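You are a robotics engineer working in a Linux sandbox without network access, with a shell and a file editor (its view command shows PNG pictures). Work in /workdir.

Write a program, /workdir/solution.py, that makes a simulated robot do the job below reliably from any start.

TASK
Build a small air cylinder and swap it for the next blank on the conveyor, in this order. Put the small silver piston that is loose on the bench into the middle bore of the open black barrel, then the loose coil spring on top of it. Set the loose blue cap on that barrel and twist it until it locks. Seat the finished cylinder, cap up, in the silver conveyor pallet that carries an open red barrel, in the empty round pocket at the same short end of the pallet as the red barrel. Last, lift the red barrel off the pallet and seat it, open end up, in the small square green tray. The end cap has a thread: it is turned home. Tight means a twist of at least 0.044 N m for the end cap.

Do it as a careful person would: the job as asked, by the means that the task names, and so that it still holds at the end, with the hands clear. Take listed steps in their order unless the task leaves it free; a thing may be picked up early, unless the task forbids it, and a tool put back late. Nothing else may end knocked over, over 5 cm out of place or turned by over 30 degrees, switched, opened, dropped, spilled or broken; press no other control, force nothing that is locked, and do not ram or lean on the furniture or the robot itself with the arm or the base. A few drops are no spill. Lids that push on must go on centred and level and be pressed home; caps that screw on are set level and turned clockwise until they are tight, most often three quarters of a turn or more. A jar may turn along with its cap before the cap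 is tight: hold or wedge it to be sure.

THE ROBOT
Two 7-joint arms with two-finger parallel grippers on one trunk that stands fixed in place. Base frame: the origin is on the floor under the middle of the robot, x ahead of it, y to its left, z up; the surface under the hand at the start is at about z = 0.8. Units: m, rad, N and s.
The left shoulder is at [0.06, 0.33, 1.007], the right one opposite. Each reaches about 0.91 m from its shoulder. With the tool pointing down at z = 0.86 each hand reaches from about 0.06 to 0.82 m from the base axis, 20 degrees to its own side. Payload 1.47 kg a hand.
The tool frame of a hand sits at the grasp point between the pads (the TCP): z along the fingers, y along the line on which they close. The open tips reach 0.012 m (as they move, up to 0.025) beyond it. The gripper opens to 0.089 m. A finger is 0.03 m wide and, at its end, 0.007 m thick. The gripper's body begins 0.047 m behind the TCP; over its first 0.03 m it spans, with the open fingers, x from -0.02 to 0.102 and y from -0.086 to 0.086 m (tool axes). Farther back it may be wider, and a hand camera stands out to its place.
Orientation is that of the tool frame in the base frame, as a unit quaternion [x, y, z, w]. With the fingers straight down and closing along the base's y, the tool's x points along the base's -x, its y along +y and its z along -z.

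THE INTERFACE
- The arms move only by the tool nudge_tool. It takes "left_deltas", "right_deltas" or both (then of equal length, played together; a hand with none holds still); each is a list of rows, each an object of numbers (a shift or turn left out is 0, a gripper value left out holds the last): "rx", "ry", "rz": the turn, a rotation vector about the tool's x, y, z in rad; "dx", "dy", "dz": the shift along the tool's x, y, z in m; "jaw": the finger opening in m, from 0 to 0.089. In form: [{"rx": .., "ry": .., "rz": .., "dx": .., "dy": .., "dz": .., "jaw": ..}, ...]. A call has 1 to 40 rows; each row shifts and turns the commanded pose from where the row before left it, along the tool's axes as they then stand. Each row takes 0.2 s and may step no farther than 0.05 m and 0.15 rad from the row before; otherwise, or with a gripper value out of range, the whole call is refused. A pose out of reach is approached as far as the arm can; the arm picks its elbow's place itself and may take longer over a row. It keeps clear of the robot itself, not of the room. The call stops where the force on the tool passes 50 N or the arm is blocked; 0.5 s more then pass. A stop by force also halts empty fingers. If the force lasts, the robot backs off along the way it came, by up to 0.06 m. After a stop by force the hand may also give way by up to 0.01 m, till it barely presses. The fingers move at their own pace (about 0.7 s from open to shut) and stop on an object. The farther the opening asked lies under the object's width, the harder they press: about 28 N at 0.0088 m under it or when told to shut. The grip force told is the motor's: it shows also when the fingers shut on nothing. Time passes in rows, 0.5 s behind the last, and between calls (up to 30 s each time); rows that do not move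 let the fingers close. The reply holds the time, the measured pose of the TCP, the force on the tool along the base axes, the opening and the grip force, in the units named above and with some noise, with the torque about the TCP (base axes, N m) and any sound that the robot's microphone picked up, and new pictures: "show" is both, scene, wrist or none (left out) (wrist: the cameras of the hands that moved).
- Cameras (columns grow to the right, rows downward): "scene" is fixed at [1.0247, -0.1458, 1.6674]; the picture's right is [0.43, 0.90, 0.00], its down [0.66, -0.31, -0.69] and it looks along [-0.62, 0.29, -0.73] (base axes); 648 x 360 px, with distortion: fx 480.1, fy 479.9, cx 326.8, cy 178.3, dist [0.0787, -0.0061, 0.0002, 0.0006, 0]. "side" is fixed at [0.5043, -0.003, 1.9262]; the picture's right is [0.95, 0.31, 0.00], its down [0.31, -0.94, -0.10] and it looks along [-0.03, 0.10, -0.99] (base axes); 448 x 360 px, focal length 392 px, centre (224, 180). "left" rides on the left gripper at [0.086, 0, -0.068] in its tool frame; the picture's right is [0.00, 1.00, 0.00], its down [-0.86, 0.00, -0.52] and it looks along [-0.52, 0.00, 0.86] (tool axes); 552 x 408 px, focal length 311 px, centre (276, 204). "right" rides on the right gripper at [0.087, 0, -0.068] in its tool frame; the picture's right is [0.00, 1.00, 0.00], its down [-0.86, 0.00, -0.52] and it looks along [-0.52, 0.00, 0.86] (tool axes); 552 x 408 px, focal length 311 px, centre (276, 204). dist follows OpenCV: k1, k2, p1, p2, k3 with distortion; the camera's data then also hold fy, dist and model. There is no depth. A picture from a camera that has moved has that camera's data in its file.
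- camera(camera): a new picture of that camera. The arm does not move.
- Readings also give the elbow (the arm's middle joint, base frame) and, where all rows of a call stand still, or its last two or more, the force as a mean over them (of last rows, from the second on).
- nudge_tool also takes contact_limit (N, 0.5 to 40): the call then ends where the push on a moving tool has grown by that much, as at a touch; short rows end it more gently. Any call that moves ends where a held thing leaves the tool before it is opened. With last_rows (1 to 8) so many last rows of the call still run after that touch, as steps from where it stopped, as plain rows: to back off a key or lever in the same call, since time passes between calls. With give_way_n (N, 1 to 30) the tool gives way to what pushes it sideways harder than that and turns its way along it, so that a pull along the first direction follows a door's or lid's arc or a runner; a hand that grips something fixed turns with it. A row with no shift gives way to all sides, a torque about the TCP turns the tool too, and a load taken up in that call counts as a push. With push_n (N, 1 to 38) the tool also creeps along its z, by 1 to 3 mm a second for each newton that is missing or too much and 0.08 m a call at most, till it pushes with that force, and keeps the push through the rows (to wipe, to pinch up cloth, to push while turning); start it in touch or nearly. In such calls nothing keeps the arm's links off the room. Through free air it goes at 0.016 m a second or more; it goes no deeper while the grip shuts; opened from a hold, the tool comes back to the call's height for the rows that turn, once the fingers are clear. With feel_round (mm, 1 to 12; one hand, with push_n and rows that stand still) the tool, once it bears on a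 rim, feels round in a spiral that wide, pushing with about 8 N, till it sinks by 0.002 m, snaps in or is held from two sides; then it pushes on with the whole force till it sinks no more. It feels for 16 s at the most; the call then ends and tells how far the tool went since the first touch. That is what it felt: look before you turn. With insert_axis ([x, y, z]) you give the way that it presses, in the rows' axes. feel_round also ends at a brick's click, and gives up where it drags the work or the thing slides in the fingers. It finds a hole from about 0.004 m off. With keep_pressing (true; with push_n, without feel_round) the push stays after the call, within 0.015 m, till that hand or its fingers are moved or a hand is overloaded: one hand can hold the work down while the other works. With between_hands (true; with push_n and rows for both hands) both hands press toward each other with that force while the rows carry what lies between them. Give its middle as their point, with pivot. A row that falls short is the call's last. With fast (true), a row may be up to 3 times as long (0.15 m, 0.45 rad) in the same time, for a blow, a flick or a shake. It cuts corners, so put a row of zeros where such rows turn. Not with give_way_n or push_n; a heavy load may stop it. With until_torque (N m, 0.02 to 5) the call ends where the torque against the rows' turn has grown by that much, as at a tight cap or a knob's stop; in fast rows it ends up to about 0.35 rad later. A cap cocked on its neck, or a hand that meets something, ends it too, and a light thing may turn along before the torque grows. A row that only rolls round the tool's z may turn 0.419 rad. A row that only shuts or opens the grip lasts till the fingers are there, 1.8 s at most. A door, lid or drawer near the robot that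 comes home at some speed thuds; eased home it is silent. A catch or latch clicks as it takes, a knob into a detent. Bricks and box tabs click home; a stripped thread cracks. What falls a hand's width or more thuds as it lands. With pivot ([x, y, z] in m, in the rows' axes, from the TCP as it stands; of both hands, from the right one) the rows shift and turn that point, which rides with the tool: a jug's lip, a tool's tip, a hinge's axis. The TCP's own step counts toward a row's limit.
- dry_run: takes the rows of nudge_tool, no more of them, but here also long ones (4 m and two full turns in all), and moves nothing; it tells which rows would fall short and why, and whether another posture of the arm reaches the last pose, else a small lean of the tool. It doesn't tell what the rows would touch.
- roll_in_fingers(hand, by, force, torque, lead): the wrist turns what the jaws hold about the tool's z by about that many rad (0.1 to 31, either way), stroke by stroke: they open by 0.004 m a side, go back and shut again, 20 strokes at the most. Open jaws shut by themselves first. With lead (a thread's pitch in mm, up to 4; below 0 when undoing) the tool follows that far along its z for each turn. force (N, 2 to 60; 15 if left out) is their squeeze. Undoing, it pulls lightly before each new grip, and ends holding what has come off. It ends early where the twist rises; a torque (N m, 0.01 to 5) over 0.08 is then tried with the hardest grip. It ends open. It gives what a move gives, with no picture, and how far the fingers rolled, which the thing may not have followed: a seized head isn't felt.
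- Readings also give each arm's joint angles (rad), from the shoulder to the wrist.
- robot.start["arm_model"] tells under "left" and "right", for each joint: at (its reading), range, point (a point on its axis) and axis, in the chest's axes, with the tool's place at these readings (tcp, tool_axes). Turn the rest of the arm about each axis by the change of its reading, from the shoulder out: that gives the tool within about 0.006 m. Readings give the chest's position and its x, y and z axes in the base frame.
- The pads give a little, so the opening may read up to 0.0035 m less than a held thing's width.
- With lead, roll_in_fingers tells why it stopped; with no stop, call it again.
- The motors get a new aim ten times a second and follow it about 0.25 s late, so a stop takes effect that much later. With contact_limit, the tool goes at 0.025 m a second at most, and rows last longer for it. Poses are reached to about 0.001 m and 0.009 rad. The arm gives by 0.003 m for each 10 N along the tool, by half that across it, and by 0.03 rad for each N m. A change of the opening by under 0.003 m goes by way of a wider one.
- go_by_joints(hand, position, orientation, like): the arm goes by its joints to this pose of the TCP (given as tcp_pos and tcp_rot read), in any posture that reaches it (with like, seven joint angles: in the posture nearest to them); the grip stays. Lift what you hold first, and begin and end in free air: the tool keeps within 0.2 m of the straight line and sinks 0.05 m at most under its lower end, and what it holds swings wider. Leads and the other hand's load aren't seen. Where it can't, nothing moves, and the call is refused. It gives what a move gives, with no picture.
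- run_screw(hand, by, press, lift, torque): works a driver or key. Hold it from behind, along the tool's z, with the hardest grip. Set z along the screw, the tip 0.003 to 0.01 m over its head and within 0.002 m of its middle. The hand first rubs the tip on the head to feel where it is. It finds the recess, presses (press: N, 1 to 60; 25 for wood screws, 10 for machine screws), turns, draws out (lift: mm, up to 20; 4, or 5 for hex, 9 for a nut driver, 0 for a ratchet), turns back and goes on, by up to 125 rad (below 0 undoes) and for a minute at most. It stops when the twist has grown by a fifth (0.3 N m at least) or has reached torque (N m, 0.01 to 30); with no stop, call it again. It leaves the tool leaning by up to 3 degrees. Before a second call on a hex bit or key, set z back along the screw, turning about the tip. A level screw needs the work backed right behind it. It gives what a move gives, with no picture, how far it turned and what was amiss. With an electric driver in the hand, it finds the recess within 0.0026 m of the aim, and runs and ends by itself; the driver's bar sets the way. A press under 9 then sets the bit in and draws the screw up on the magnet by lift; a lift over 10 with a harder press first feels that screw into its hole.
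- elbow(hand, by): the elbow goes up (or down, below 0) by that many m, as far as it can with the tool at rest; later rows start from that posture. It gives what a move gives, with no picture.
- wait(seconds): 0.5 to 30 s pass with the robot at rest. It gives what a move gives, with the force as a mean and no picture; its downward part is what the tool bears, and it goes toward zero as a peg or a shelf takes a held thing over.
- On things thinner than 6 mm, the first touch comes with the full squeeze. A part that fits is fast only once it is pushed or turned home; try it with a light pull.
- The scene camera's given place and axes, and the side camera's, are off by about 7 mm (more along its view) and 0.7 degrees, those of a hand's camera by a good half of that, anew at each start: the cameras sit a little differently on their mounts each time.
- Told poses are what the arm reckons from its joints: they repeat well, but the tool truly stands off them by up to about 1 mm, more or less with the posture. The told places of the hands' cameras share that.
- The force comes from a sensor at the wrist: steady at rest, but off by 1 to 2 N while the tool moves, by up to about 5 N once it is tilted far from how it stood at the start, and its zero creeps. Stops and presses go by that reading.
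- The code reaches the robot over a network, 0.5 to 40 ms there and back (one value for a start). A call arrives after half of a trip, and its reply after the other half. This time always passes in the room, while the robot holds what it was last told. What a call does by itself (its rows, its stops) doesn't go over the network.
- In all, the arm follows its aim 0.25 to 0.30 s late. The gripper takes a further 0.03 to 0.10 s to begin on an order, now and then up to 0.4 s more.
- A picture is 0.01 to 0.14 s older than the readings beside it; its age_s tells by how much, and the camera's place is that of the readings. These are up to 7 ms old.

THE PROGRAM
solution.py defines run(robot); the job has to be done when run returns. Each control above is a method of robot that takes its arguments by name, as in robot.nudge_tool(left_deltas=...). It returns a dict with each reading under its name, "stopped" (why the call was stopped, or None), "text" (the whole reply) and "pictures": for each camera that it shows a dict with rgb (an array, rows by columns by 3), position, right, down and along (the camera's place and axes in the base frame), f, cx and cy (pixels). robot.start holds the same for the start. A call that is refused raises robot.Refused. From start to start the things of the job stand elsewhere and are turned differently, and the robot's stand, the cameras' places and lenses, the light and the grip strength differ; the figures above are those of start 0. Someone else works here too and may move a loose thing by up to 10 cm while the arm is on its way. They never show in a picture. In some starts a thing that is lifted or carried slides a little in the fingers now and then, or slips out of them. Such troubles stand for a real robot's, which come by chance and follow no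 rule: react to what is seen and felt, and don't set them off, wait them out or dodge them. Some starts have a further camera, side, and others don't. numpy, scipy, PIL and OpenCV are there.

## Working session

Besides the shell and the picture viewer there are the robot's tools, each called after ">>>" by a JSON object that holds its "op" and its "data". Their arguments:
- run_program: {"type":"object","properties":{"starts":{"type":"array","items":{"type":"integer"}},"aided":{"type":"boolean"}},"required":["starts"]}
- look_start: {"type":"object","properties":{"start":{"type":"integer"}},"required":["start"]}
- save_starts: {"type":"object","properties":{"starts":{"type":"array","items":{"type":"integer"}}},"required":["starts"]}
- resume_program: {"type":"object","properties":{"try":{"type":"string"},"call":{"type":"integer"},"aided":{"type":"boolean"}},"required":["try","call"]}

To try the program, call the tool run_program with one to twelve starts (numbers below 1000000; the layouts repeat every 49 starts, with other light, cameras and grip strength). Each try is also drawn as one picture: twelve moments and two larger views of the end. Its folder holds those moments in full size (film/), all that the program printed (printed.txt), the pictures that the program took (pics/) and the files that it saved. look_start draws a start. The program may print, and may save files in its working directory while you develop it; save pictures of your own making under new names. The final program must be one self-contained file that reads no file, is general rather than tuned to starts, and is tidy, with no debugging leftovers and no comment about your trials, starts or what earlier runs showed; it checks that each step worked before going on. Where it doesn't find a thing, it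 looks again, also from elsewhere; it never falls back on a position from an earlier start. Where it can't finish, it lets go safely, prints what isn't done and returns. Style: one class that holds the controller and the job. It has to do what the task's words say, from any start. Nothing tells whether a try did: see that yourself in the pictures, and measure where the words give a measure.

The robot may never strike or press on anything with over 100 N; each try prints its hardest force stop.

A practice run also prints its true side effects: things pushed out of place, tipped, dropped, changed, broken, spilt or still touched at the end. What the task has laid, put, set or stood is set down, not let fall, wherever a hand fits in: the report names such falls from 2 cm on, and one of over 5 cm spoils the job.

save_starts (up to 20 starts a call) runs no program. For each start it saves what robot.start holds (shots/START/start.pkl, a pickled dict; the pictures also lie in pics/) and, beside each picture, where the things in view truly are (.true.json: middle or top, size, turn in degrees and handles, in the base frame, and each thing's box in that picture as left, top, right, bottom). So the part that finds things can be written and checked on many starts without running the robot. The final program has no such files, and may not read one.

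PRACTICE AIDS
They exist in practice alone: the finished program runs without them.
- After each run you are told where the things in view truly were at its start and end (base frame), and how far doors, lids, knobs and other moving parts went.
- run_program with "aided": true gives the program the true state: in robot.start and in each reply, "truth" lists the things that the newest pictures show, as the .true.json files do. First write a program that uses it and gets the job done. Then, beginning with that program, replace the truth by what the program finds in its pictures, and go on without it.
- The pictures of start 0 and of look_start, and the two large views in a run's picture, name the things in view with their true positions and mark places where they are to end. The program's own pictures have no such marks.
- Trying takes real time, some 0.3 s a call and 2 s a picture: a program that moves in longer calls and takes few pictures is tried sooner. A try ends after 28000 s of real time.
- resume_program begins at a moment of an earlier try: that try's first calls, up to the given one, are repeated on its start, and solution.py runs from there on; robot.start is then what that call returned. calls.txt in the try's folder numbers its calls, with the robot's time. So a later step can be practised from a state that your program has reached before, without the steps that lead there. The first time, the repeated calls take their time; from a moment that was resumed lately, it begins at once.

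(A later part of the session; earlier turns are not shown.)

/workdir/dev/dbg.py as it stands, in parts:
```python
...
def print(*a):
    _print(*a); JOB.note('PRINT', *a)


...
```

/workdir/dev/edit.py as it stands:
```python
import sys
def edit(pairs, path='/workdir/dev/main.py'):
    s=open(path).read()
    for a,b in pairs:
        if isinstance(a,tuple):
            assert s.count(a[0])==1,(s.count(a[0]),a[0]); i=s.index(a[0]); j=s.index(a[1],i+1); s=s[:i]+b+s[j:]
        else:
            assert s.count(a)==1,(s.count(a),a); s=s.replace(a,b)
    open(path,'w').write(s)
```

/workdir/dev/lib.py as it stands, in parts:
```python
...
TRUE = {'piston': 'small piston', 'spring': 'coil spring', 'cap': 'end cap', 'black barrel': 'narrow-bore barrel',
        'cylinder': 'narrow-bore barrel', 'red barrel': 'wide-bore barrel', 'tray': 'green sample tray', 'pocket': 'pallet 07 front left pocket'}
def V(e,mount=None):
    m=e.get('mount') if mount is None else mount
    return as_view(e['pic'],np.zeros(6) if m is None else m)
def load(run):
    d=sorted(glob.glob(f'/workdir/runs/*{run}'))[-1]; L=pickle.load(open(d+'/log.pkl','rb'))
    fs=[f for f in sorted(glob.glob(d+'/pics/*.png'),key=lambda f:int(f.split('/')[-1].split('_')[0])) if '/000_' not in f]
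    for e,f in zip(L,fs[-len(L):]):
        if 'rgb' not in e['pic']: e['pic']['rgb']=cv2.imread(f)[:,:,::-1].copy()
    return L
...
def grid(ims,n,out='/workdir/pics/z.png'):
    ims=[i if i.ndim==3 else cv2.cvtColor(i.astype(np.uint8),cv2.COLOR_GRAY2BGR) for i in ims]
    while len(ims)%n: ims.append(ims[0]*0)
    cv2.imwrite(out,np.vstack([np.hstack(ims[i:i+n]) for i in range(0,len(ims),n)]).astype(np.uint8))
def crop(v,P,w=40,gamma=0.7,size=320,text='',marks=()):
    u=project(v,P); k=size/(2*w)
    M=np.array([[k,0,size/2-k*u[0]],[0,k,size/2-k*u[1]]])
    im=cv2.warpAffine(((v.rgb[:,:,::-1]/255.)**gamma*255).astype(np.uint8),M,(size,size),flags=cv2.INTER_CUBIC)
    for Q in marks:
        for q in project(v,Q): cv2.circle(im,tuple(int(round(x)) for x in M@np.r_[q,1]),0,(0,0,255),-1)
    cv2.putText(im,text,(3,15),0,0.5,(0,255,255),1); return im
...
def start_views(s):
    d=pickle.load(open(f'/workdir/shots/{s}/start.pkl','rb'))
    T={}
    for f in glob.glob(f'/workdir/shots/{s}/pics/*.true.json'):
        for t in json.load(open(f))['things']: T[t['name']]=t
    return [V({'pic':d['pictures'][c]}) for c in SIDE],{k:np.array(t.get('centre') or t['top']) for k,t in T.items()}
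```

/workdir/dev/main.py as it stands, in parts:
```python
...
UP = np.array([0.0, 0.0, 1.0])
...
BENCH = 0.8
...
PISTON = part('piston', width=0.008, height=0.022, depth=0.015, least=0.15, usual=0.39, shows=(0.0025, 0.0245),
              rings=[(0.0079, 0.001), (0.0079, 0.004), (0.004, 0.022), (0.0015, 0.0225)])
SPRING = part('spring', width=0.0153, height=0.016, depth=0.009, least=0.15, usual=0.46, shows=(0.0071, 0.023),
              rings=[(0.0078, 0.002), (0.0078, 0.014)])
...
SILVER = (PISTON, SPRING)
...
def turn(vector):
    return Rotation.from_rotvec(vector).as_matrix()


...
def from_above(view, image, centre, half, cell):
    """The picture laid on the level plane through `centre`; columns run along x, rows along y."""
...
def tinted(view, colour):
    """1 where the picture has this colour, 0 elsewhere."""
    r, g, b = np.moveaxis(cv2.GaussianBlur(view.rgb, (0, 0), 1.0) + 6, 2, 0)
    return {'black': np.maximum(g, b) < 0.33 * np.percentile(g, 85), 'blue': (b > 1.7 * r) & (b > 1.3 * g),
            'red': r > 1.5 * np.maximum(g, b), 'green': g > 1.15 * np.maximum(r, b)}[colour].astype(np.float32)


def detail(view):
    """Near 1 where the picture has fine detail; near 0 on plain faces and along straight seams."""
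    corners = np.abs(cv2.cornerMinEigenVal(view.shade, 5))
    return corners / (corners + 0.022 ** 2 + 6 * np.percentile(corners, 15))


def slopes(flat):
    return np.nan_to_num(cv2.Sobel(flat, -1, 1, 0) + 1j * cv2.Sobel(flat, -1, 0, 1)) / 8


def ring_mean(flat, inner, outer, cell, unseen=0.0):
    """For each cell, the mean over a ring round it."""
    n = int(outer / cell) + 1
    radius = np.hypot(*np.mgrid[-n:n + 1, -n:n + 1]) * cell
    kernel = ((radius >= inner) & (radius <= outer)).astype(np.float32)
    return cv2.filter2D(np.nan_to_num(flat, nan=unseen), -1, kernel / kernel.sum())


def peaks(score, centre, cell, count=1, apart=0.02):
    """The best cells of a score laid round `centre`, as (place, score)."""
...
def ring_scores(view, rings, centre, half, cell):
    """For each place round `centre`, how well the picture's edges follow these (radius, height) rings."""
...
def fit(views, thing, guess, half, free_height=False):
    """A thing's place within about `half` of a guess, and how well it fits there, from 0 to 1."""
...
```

View /workdir/pics/z.png

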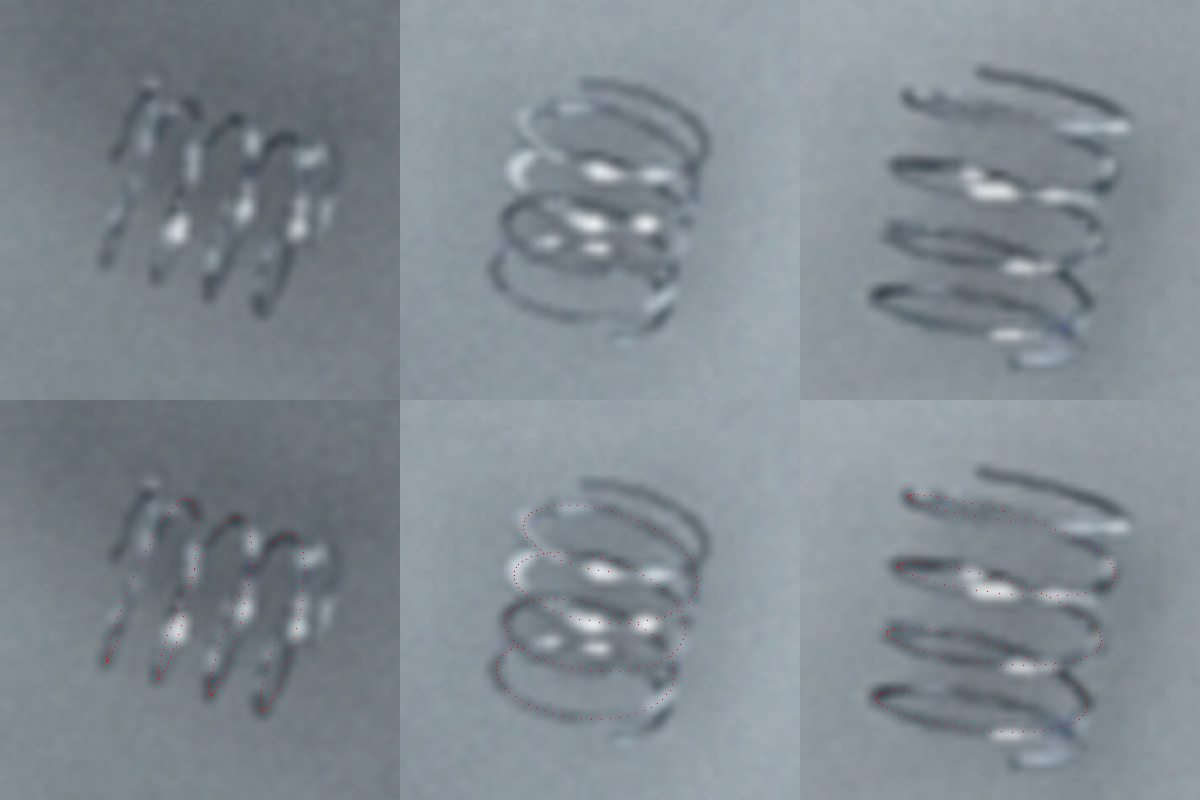

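```bash
cd /workdir/dev; cat > top.py <<'E'
def edge_field(view, centre, half, cell):
    """The picture's edges on the level plane through `centre`, as complex numbers of twice their direction."""
    slope = slopes(from_above(view, view.shade, centre, half, cell))
    return slope ** 2 / (np.abs(slope) ** 2 + (0.03 * cell * view.f / np.linalg.norm(view.origin - centre)) ** 2)


def contours(thing, eye):
    """The curves that a silver part shows to an eye, in the part's own axes and from its middle."""
    share = np.linspace(-0.5, 0.5, 60)
    side = np.arctan2(eye[1], eye[0]) + np.pi * share * (2 if thing is SPRING else 1)
    ring = np.column_stack([np.cos(side), np.sin(side), 0 * side])
    if thing is SPRING:
        return [0.0072 * ring + height * UP for height in np.linspace(-0.007, 0.007, 8)]
    rims = [radius * ring + height * UP for radius, height in ((0.0079, -0.011), (0.0079, -0.007), (0.004, 0.011))]
    return rims + [0.004 * ring[end] + (0.003 + 0.015 * share[:, None]) * UP for end in (0, -1)]


def stencil(curves, eye, n, cell):
    """The edges that curves cast from an eye onto the level plane through their origin."""
    drawn = np.zeros((2 * n + 1,) * 2, np.complex64)
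    length = 0.0
    for points in curves:
        flat = (points - (points - eye) * points[:, 2:] / (points[:, 2:] - eye[2])) @ [1, 1j, 0] / cell
        along = np.gradient(flat)
        np.add.at(drawn, (n + np.rint(flat.imag).astype(int), n + np.rint(flat.real).astype(int)), -along ** 2 / np.abs(along))
        length += np.abs(along).sum()
    return np.dstack([drawn.real, drawn.imag]) / np.float32(length)


def fit_toppled(views, thing, guess, half):
    """Fits a silver part that lies on its side; tells its middle, how well it fits and the way its top points."""
    cell, n, centre, fits = 0.0004, 45, np.r_[guess[:2], BENCH + thing.lies[0]], []
    fields = [edge_field(view, centre, half + n * cell, cell) for view in views]
    fields = [cv2.GaussianBlur(np.dstack([e.real, e.imag]).astype(np.float32), (0, 0), BLUR) for e in fields]
    for heading in np.radians(np.arange(0, 360, 4)):
        axes, scores = turn(heading * UP) @ turn([0, thing.lies[1], 0]), []
        for view, field in zip(views, fields):
            eye = view.origin - centre
            curves = [curve @ axes.T for curve in contours(thing, eye @ axes)]
            scores.append(cv2.matchTemplate(field, stencil(curves, eye, n, cell), cv2.TM_CCORR))
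        fits.append((*peaks(np.mean(scores, 0), centre, cell)[0], axes[:, 2]))
    return max(fits, key=lambda item: item[1])
PISTON.lies = (0.0062, np.radians(102.3)); SPRING.lies = (0.00765, np.pi / 2)
BLUR=1.0
E
cat > t.py <<'E'
from lib import *
exec(open('top.py').read())
D=pickle.load(open('/tmp/close.pkl','rb'))
out=[]
for d in D:
    vs=[V(e) for e in d['pics']]
    F=[fit(vs,k,d['guess'],0.012) for k in SILVER]+[fit_toppled(vs,k,d['guess'],0.012) for k in SILVER]
    sc=np.array([f[1] for f in F]); p=F[int(np.argmax(sc/[0.39,0.46,0.35,0.25]))][0]; p=np.r_[p[:2],BENCH]
    cell=0.001; feats=[]
    y,x=np.mgrid[-50:51,-50:51]; r=np.hypot(x,y)
    for lo,hi in((20,35),(20,50)):
        m=(r>=lo)&(r<=hi)
        feats.append(np.mean([np.nanmean(from_above(v,detail(v),p,0.05,cell)[m]) for v in vs]))
        feats.append(np.mean([np.nanmean((np.abs(slopes(from_above(v,v.shade,p,0.05,cell)))>0.04)[m]) for v in vs]))
    out.append((d['name'],d['kind'],sc,np.array(feats),F))
    if d['kind'] is None or d['kind'][-1]=='L':
        print(d['name'],d['kind'],sc,np.array(feats),*([((F[3][0]-d['t']['centre'])*1000).round(1),np.degrees(np.arctan2(*F[3][2][1::-1]))] if d['kind']=='springL' else []))
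for k in('piston','spring'):
    A=np.array([np.r_[o[2],o[3]] for o in out if o[1]==k]); print(k); print(np.percentile(A,[0,10,50,90,100],axis=0))
pickle.dump(out,open('/tmp/out.pkl','wb'))
E
time python t.py
```

```text
019_start0:11 None [0.01 0.01 0.01 0.01] [0.02 0.   0.02 0.  ]
019_start3:11 None [0.17 0.11 0.09 0.08] [0.05 0.08 0.08 0.11]
019_start4:62 None [0.11 0.07 0.17 0.16] [0.11 0.07 0.11 0.05]
019_start8:22 None [0.15 0.16 0.19 0.4 ] [0.23 0.29 0.15 0.21]
021_start10:151 None [0.11 0.12 0.25 0.22] [0.2  0.2  0.18 0.19]
021_start10:161 None [0.13 0.13 0.24 0.23] [0.18 0.2  0.18 0.19]
021_start14:20 pistonL [0.11 0.13 0.44 0.28] [0.15 0.12 0.13 0.1 ]
021_start4:20 pistonL [0.09 0.12 0.37 0.3 ] [0.12 0.11 0.12 0.09]
021_start4:26 pistonL [0.1  0.12 0.4  0.29] [0.12 0.12 0.12 0.09]
021_start8:31 pistonL [0.15 0.15 0.32 0.18] [0.07 0.09 0.06 0.07]
021_start8:37 None [0.15 0.15 0.19 0.35] [0.22 0.28 0.14 0.21]
021_start8:43 pistonL [0.14 0.15 0.33 0.18] [0.07 0.09 0.06 0.07]
021_start8:115 pistonL [0.15 0.15 0.31 0.2 ] [0.07 0.08 0.06 0.06]
022_start4:6 None [0.1  0.07 0.09 0.14] [0.15 0.11 0.17 0.1 ]
026_start11:27 springL [0.1  0.17 0.17 0.23] [0.09 0.   0.08 0.  ] [-0.5  0.7 -0.3] 116.00000000000001
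026_start11:36 springL [0.13 0.2  0.17 0.23] [0.08 0.   0.08 0.  ] [-0.3  0.3 -0.3] 112.0
026_start11:46 None [0.24 0.29 0.31 0.44] [0.15 0.18 0.14 0.14]
026_start11:59 None [0.23 0.3  0.35 0.27] [0.19 0.25 0.19 0.26]
026_start11:64 None [0.25 0.29 0.37 0.25] [0.18 0.25 0.19 0.26]
026_start11:74 None [0.28 0.33 0.28 0.39] [0.17 0.16 0.16 0.14]
026_start11:79 None [0.27 0.33 0.31 0.41] [0.16 0.17 0.15 0.15]
026_start11:84 None [0.27 0.31 0.32 0.39] [0.16 0.17 0.15 0.15]
026_start11:94 None [0.26 0.29 0.34 0.23] [0.19 0.23 0.2  0.24]
026_start11:105 None [0.28 0.34 0.31 0.32] [0.15 0.16 0.15 0.16]
026_start11:110 None [0.23 0.32 0.31 0.39] [0.16 0.17 0.15 0.14]
026_start11:115 None [0.27 0.31 0.31 0.38] [0.15 0.17 0.15 0.15]
026_start11:125 None [0.16 0.2  0.18 0.17] [0.2  0.23 0.21 0.22]
026_start17:22 None [0.11 0.09 0.14 0.17] [0.12 0.17 0.1  0.16]
piston
[[0.26 0.18 0.12 0.11 0.02 0.   0.02 0.  ]
 [0.29 0.2  0.14 0.12 0.04 0.   0.03 0.  ]
 [0.35 0.23 0.15 0.14 0.07 0.03 0.07 0.06]
 [0.42 0.27 0.18 0.17 0.14 0.12 0.15 0.12]
 [0.49 0.3  0.24 0.27 0.29 0.3  0.26 0.27]]
spring
[[0.19 0.35 0.13 0.09 0.02 0.   0.03 0.  ]
 [0.21 0.38 0.14 0.1  0.03 0.   0.03 0.  ]
 [0.24 0.45 0.16 0.11 0.08 0.   0.08 0.02]
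 [0.26 0.5  0.18 0.16 0.11 0.1  0.11 0.1 ]
 [0.28 0.54 0.21 0.22 0.14 0.13 0.12 0.13]]
real	3m24.637s
user	3m21.415s
sys	0m1.353s
```

```bash
cd /workdir/dev; cat > t.py <<'E'
from lib import *
D=pickle.load(open('/tmp/close.pkl','rb')); O=pickle.load(open('/tmp/out.pkl','rb'))
rows={}
for d,o in zip(D,O):
    vs=[V(e) for e in d['pics']]; r=[]
    for k,f in zip(SILVER,o[4]):
        r+= [np.mean([ring_scores(v,[g],f[0],0.0003,0.00015).max() for v in vs]) for g in k.rings]
    p=np.r_[o[4][int(np.argmax(o[2][:2]/[0.39,0.46])) if d['kind'] in('piston','spring',None) else 2 if d['kind']=='pistonL' else 3][0][:2],BENCH]
    # off-plane edges
    cell=0.001; half=0.07
    y,x=np.mgrid[-70:71,-70:71]; rr=np.hypot(x,y)
    S=[from_above(v,v.shade,p,half,cell) for v in vs]
    C=[from_above(v,cv2.dilate(np.max([tinted(v,c) for c in('blue','red','green')],0),np.ones((9,9))),p,half,cell) for v in vs]
    E=[(np.abs(slopes(s))>0.04).astype(np.float32) for s in S]
    feats=[]
    for a,b in((0,1),(1,0),(0,2),(2,0)):
        ok=(rr>25)&(rr<70)&np.isfinite(S[a])&np.isfinite(S[b])&(np.nan_to_num(C[a])<.5)
        feats.append((E[a]*(1-cv2.dilate(E[b],np.ones((5,5)))))[ok].mean())
    rows.setdefault(d['kind'],[]).append(np.r_[r,feats])
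    if d['kind'] is None or d['kind'][-1]=='L': print('%-18s'%d['name'],d['kind'],np.array(r),np.array(feats)*10)
for k in('piston','spring'): print(k); print(np.percentile(np.array(rows[k])*([1]*6+[10]*4),[0,10,50,90,100],axis=0))
E
time python t.py
```

```text
019_start0:11      None [ 0.02  0.02 -0.    0.01  0.02  0.  ] [0.06 0.01 0.13 0.  ]
019_start3:11      None [0.17 0.16 0.16 0.26 0.16 0.07] [0.15 0.1  0.19 0.06]
019_start4:62      None [ 0.19  0.13  0.08  0.11  0.21 -0.03] [0.05 0.13 0.03 0.05]
019_start8:22      None [0.2  0.22 0.07 0.27 0.25 0.09] [0.05 1.04 0.06 1.11]
021_start10:151    None [0.13 0.17 0.11 0.12 0.27 0.03] [0.29 1.68 0.16 1.44]
021_start10:161    None [0.21 0.23 0.04 0.19 0.26 0.03] [0.39 1.59 0.18 1.45]
021_start14:20     pistonL [0.21 0.2  0.08 0.09 0.13 0.16] [0.   0.04 0.   0.04]
021_start4:20      pistonL [0.08 0.07 0.04 0.26 0.13 0.13] [0.   0.02 0.04 0.  ]
021_start4:26      pistonL [0.13 0.13 0.1  0.2  0.14 0.14] [0.   0.01 0.03 0.  ]
021_start8:31      pistonL [0.23 0.23 0.13 0.16 0.28 0.05] [0.01 0.01 0.   0.01]
021_start8:37      None [0.23 0.19 0.07 0.29 0.25 0.15] [0.1  1.15 0.1  1.26]
021_start8:43      pistonL [0.22 0.24 0.07 0.23 0.3  0.06] [0.   0.01 0.   0.01]
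021_start8:115     pistonL [0.26 0.25 0.13 0.1  0.26 0.08] [0.   0.   0.   0.01]
022_start4:6       None [0.1  0.08 0.07 0.22 0.13 0.07] [0.31 0.69 0.34 0.82]
026_start11:27     springL [0.11 0.09 0.12 0.35 0.19 0.19] [0.01 0.   0.01 0.  ]
026_start11:36     springL [0.22 0.21 0.03 0.19 0.22 0.23] [0.01 0.   0.01 0.  ]
026_start11:46     None [0.28 0.35 0.22 0.29 0.34 0.31] [0.46 0.35 0.44 0.64]
026_start11:59     None [0.24 0.3  0.25 0.33 0.3  0.33] [1.55 0.22 0.68 0.39]
026_start11:64     None [0.27 0.28 0.22 0.38 0.31 0.31] [1.52 0.24 0.66 0.39]
026_start11:74     None [0.34 0.37 0.21 0.34 0.38 0.32] [0.4  0.33 0.41 0.7 ]
026_start11:79     None [0.31 0.4  0.18 0.33 0.39 0.33] [0.42 0.34 0.38 0.6 ]
026_start11:84     None [0.29 0.3  0.17 0.46 0.37 0.31] [0.53 0.33 0.42 0.59]
026_start11:94     None [0.31 0.33 0.19 0.39 0.33 0.33] [1.35 0.14 0.55 0.36]
026_start11:105    None [0.27 0.4  0.24 0.36 0.38 0.37] [0.42 0.36 0.36 0.65]
026_start11:110    None [0.27 0.37 0.18 0.3  0.38 0.32] [0.41 0.36 0.33 0.61]
026_start11:115    None [0.3  0.37 0.19 0.37 0.35 0.32] [0.4  0.4  0.32 0.61]
026_start11:125    None [0.2  0.2  0.11 0.3  0.22 0.23] [2.   0.86 1.72 0.64]
026_start17:22     None [0.15 0.19 0.1  0.06 0.15 0.06] [0.26 0.97 0.32 1.28]
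piston
[[0.21 0.36 0.21 0.32 0.13 0.02 0.   0.   0.   0.  ]
 [0.25 0.39 0.23 0.37 0.17 0.11 0.   0.   0.   0.  ]
 [0.33 0.45 0.33 0.5  0.36 0.14 0.   0.21 0.   0.  ]
 [0.39 0.54 0.39 0.67 0.46 0.32 0.28 0.47 0.2  0.9 ]
 [0.45 0.58 0.49 0.72 0.48 0.36 0.34 0.56 0.36 1.06]]
spring
[[ 0.23  0.28  0.01 -0.01  0.38  0.36  0.    0.    0.    0.  ]
 [ 0.34  0.34  0.07  0.06  0.41  0.4   0.    0.    0.    0.  ]
 [ 0.43  0.45  0.12  0.12  0.46  0.51  0.    0.    0.    0.  ]
 [ 0.52  0.51  0.2   0.25  0.52  0.55  0.05  0.19  0.02  0.05]
 [ 0.54  0.54  0.28  0.37  0.55  0.62  0.52  0.96  0.55  0.69]]
real	0m19.343s
user	0m18.417s
sys	0m0.716s
```

```bash
cd /workdir/dev; cat > t.py <<'E'
from lib import *
D=pickle.load(open('/tmp/close.pkl','rb')); O=pickle.load(open('/tmp/out.pkl','rb'))
def painted(view): return np.max([tinted(view, c) for c in ('black', 'blue', 'red', 'green')], 0)
def relief(views, place, half=0.07):
    cell = 0.001
    edges = [(np.abs(slopes(from_above(view, view.shade, place, half, cell))) > 0.04).astype(np.float32) for view in views]
    shared = np.min([cv2.dilate(e, np.ones((5, 5))) for e in edges], 0)
    other = np.max([np.nan_to_num(from_above(view, painted(view), place, half, cell),nan=1) for view in views], 0)
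    stray = np.max(edges, 0) * (1 - shared) * (1 - cv2.dilate(other, np.ones((7, 7))))
    n=len(stray)//2
    return ring_mean(stray, 0.025, half, cell)[n,n]
rows={};ims=[]
for d,o in zip(D,O):
    vs=[V(e) for e in d['pics']]
    p=np.r_[o[4][int(np.argmax(o[2][:2]/[0.39,0.46])) if d['kind'] in('piston','spring',None) else 2 if d['kind']=='pistonL' else 3][0][:2],BENCH]
    f=np.array([relief(vs,p,h) for h in (0.05,0.06,0.08)])*100
    rows.setdefault(d['kind'],[]).append(f)
    if d['kind'] is None or d['kind'][-1]=='L' or f[1]>1: print('%-18s'%d['name'],d['kind'],f)
    if d['kind'] and f[1]>1.5: ims.append(crop(vs[0],p,w=150,size=300,text=d['name']))
for k in('piston','spring'): print(k); print(np.percentile(np.array(rows[k]),[0,10,50,90,100],axis=0))
if ims: grid(ims[:8],4)
E
time python t.py
```

```text
019_start0:7       spring [0.76 2.48 2.58]
019_start0:11      None [0.44 0.88 1.08]
019_start0:16      piston [2.95 3.3  2.21]
019_start0:21      spring [0.12 2.2  2.36]
019_start3:7       spring [6.71 4.26 2.43]
019_start3:11      None [3.39 2.14 2.66]
019_start3:26      spring [4.73 2.98 1.82]
019_start4:11      piston [5.01 3.17 2.19]
019_start4:62      None [0.19 1.19 1.65]
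019_start5:7       spring [4.39 3.08 1.74]
019_start5:16      spring [4.29 2.89 1.82]
019_start7:14      spring [5.23 4.09 3.12]
019_start8:22      None [1.05 0.97 2.85]
019_start8:73      spring [1.58 1.01 1.03]
021_start10:151    None [13.27 10.13  8.03]
021_start10:161    None [12.72 10.17  7.75]
021_start12:8      piston [4.83 4.17 2.35]
021_start13:14     spring [9.19 7.39 5.41]
021_start14:20     pistonL [-0.    0.26  0.97]
021_start17:16     piston [8.68 5.86 3.22]
021_start4:11      piston [5.17 3.28 2.16]
021_start4:20      pistonL [0.05 0.03 0.02]
021_start4:26      pistonL [0. 0. 0.]
021_start8:31      pistonL [0.   0.   0.22]
021_start8:37      None [3.16 2.68 3.62]
021_start8:43      pistonL [0.   0.   0.14]
021_start8:115     pistonL [-0.    0.    0.13]
022_start17:6      piston [8.02 5.39 2.98]
022_start17:19     piston [8.01 5.37 2.95]
022_start17:32     piston [7.   4.79 2.67]
022_start4:6       None [4.72 3.73 2.58]
025_start10:19     piston [0.91 1.25 2.15]
025_start4:15      piston [4.75 3.05 1.96]
025_start4:23      piston [4.82 3.99 2.25]
026_start11:27     springL [0.07 0.06 0.09]
026_start11:36     springL [0.07 0.06 0.1 ]
026_start11:46     None [ 8.27  8.93 10.19]
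026_start11:59     None [16.5  14.56 11.26]
026_start11:64     None [14.88 13.76 10.72]
026_start11:74     None [7.44 8.08 9.84]
026_start11:79     None [ 8.15  8.64 10.39]
026_start11:84     None [ 8.75  9.19 10.93]
026_start11:94     None [13.37 12.01  9.49]
026_start11:105    None [ 7.83  8.47 10.55]
026_start11:110    None [ 8.18  8.43 10.39]
026_start11:115    None [ 8.57  9.04 10.83]
026_start11:125    None [13.15 12.85 10.73]
026_start17:9      piston [7.42 5.09 2.8 ]
026_start17:22     None [7.36 5.55 4.13]
piston
[[-0.    0.    0.  ]
 [-0.    0.    0.  ]
 [ 0.    0.    0.19]
 [ 6.63  4.67  2.6 ]
 [ 8.68  5.86  3.22]]
spring
[[-0.    0.    0.  ]
 [-0.    0.    0.  ]
 [ 0.    0.02  0.14]
 [ 3.2   2.73  1.82]
 [ 9.19  7.39  5.41]]
real	0m24.409s
user	0m23.565s
sys	0m0.435s
```

View /workdir/pics/z.png

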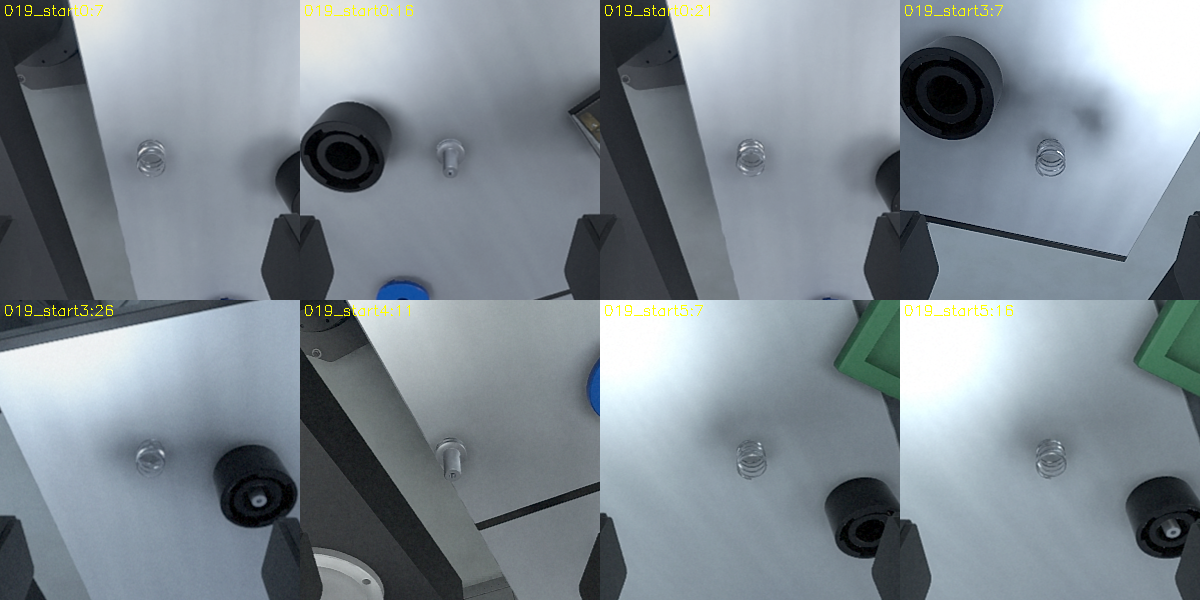

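```bash
cd /workdir/dev; cat > t.py <<'E'
from lib import *
D=pickle.load(open('/tmp/close.pkl','rb')); O=pickle.load(open('/tmp/out.pkl','rb'))
ims=[]
for d,o in zip(D,O):
    if d['kind'] is None and '026_start11' not in d['name']:
        ims.append(crop(V(d['pics'][2]),d['guess'],w=70,size=240,text=d['name']))
grid(ims,5)
E
python t.py
```

```text
(no output)
```

View /workdir/pics/z.png

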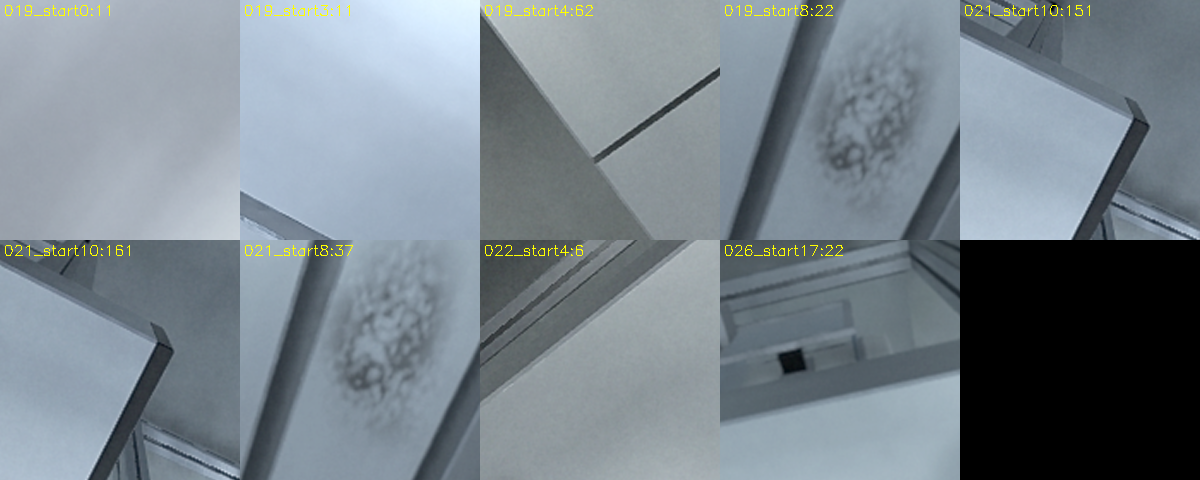

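```bash
cd /workdir/dev; python - <<'E'
from edit import edit
edit([(('def stencil','def fit_toppled'),'''def stencil(curves, eye, n, cell):
    """The edges that curves cast from an eye onto the level plane through their origin. An edge that runs on
    straight beyond them counts against them."""
    flat = (curves - (curves - eye) * curves[..., 2:] / (curves[..., 2:] - eye[2])) @ [1, 1j, 0] / cell
    along, drawn = np.gradient(flat, axis=1), np.zeros((2 * n + 1,) * 2, np.complex64)
    for reach, weight in ((0.0, -1.0), (-0.018, 0.5), (0.018, 0.5)):
        at = flat + along / np.abs(along) * reach / cell + (n + 0.5) * (1 + 1j)
        np.add.at(drawn, (at.imag.astype(int), at.real.astype(int)), weight * along ** 2 / np.abs(along))
    return np.dstack([drawn.real, drawn.imag]) / np.float32(np.abs(along).sum())


'''),('0.0004, 45','0.0005, 72'),('[curve @ axes.T for curve in contours(thing, eye @ axes)]','contours(thing, eye @ axes) @ axes.T'),('BLUR=1.0','BLUR=0.8'),('360, 4','360, 5')],'top.py')
E
cat > t.py <<'E'
from lib import *
exec(open('top.py').read())
D=pickle.load(open('/tmp/close.pkl','rb')); O=pickle.load(open('/tmp/out.pkl','rb'))
rows={}
for i,(d,o) in enumerate(zip(D,O)):
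    if d['kind'] in('piston','spring') and i%3: continue
    vs=[V(e) for e in d['pics']]; t=time.time()
    F=[fit_toppled(vs,k,d['guess'],0.012) for k in SILVER]; sc=np.r_[o[2][:2],[f[1] for f in F]]
    rows.setdefault(d['kind'],[]).append(sc)
    if d['kind'] is None or d['kind'][-1]=='L':
        f=F[d['kind']=='springL']
        print(d['name'],d['kind'],sc,*([((f[0]-d['t']['centre'])*1000).round(1),np.degrees(np.arctan2(*f[2][1::-1])).round()] if d['kind'] else []),round(time.time()-t,1))
for k in('piston','spring'): print(k); print(np.percentile(np.array(rows[k]),[0,50,100],axis=0))
E
time python t.py
```

```text
019_start0:11 None [0.01 0.01 0.02 0.02] 1.2
019_start3:11 None [0.17 0.11 0.13 0.1 ] 1.2
019_start4:62 None [0.11 0.07 0.14 0.11] 1.3
019_start8:22 None [0.15 0.16 0.29 0.26] 1.3
021_start10:151 None [0.11 0.12 0.24 0.17] 1.3
021_start10:161 None [0.13 0.13 0.22 0.17] 1.3
021_start14:20 pistonL [0.11 0.13 0.52 0.32] [ 1.  -0.6  0.2] 175.0 1.2
021_start4:20 pistonL [0.09 0.12 0.42 0.36] [0.2 2.2 0.2] 85.0 1.3
021_start4:26 pistonL [0.1  0.12 0.45 0.35] [-0.6  2.4  0.2] 80.0 1.2
021_start8:31 pistonL [0.15 0.15 0.34 0.18] [0.1 0.1 0.2] -140.0 1.3
021_start8:37 None [0.15 0.15 0.28 0.26] 1.2
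021_start8:43 pistonL [0.14 0.15 0.34 0.18] [ 0.1 -0.3  0.2] -140.0 1.3
021_start8:115 pistonL [0.15 0.15 0.33 0.21] [0.1 0.1 0.2] -140.0 1.3
022_start4:6 None [0.1  0.07 0.12 0.14] 1.3
026_start11:27 springL [0.1  0.17 0.18 0.24] [-0.5  0.9 -0.3] 115.0 1.6
026_start11:36 springL [0.13 0.2  0.19 0.23] [-0.5  0.4 -0.3] 115.0 1.5
026_start11:46 None [0.24 0.29 0.32 0.27] 1.5
026_start11:59 None [0.23 0.3  0.32 0.26] 1.4
026_start11:64 None [0.25 0.29 0.33 0.27] 1.3
026_start11:74 None [0.28 0.33 0.31 0.24] 1.4
026_start11:79 None [0.27 0.33 0.3  0.27] 2.0
026_start11:84 None [0.27 0.31 0.31 0.27] 1.4
026_start11:94 None [0.26 0.29 0.34 0.26] 1.4
026_start11:105 None [0.28 0.34 0.32 0.29] 1.4
026_start11:110 None [0.23 0.32 0.3  0.27] 1.5
026_start11:115 None [0.27 0.31 0.3  0.29] 1.4
026_start11:125 None [0.16 0.2  0.22 0.17] 1.3
026_start17:22 None [0.11 0.09 0.16 0.16] 1.4
piston
[[0.26 0.19 0.14 0.14]
 [0.34 0.21 0.16 0.15]
 [0.43 0.27 0.25 0.2 ]]
spring
[[0.19 0.35 0.15 0.11]
 [0.23 0.45 0.17 0.14]
 [0.27 0.54 0.22 0.2 ]]
real	1m23.255s
user	1m22.419s
sys	0m0.242s
```

```bash
cd /workdir/dev; cat > t.py <<'E'
from lib import *
names=set()
for s in range(49):
    vs,T=start_views(s); names|=set(T)
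    P={k:T[TRUE[k]][:2] for k in('piston','spring','cap','black barrel','tray') if TRUE[k] in T}
    if any(p[0]>0.45 and p[1]<-0.28 for p in P.values()): print(s,{k:p for k,p in P.items() if p[0]>0.45 and p[1]<-0.28},{k:v for k,v in T.items() if 'button' in k or 'switch' in k or 'relay' in k})
print(names)
E
python t.py
```

```text
17 {'spring': array([ 0.49, -0.31])} {}
18 {'spring': array([ 0.45, -0.29])} {}
20 {'piston': array([ 0.46, -0.35])} {}
26 {'spring': array([ 0.48, -0.31])} {'relay module': array([ 0.48, -0.07,  0.82])}
29 {'piston': array([ 0.46, -0.29])} {}
38 {'spring': array([ 0.47, -0.35])} {'relay module': array([ 0.6 , -0.14,  0.82])}
41 {'spring': array([ 0.51, -0.29])} {}
{'barrel black', 'left data plug', 'narrow-bore barrel', 'left data plug front screw', 'left data plug back screw', 'end cap', 'small piston', 'workpiece pallet', 'pallet 07 front left pocket', 'green sample tray', 'wide-bore barrel', 'relay module', 'coil spring'}
```

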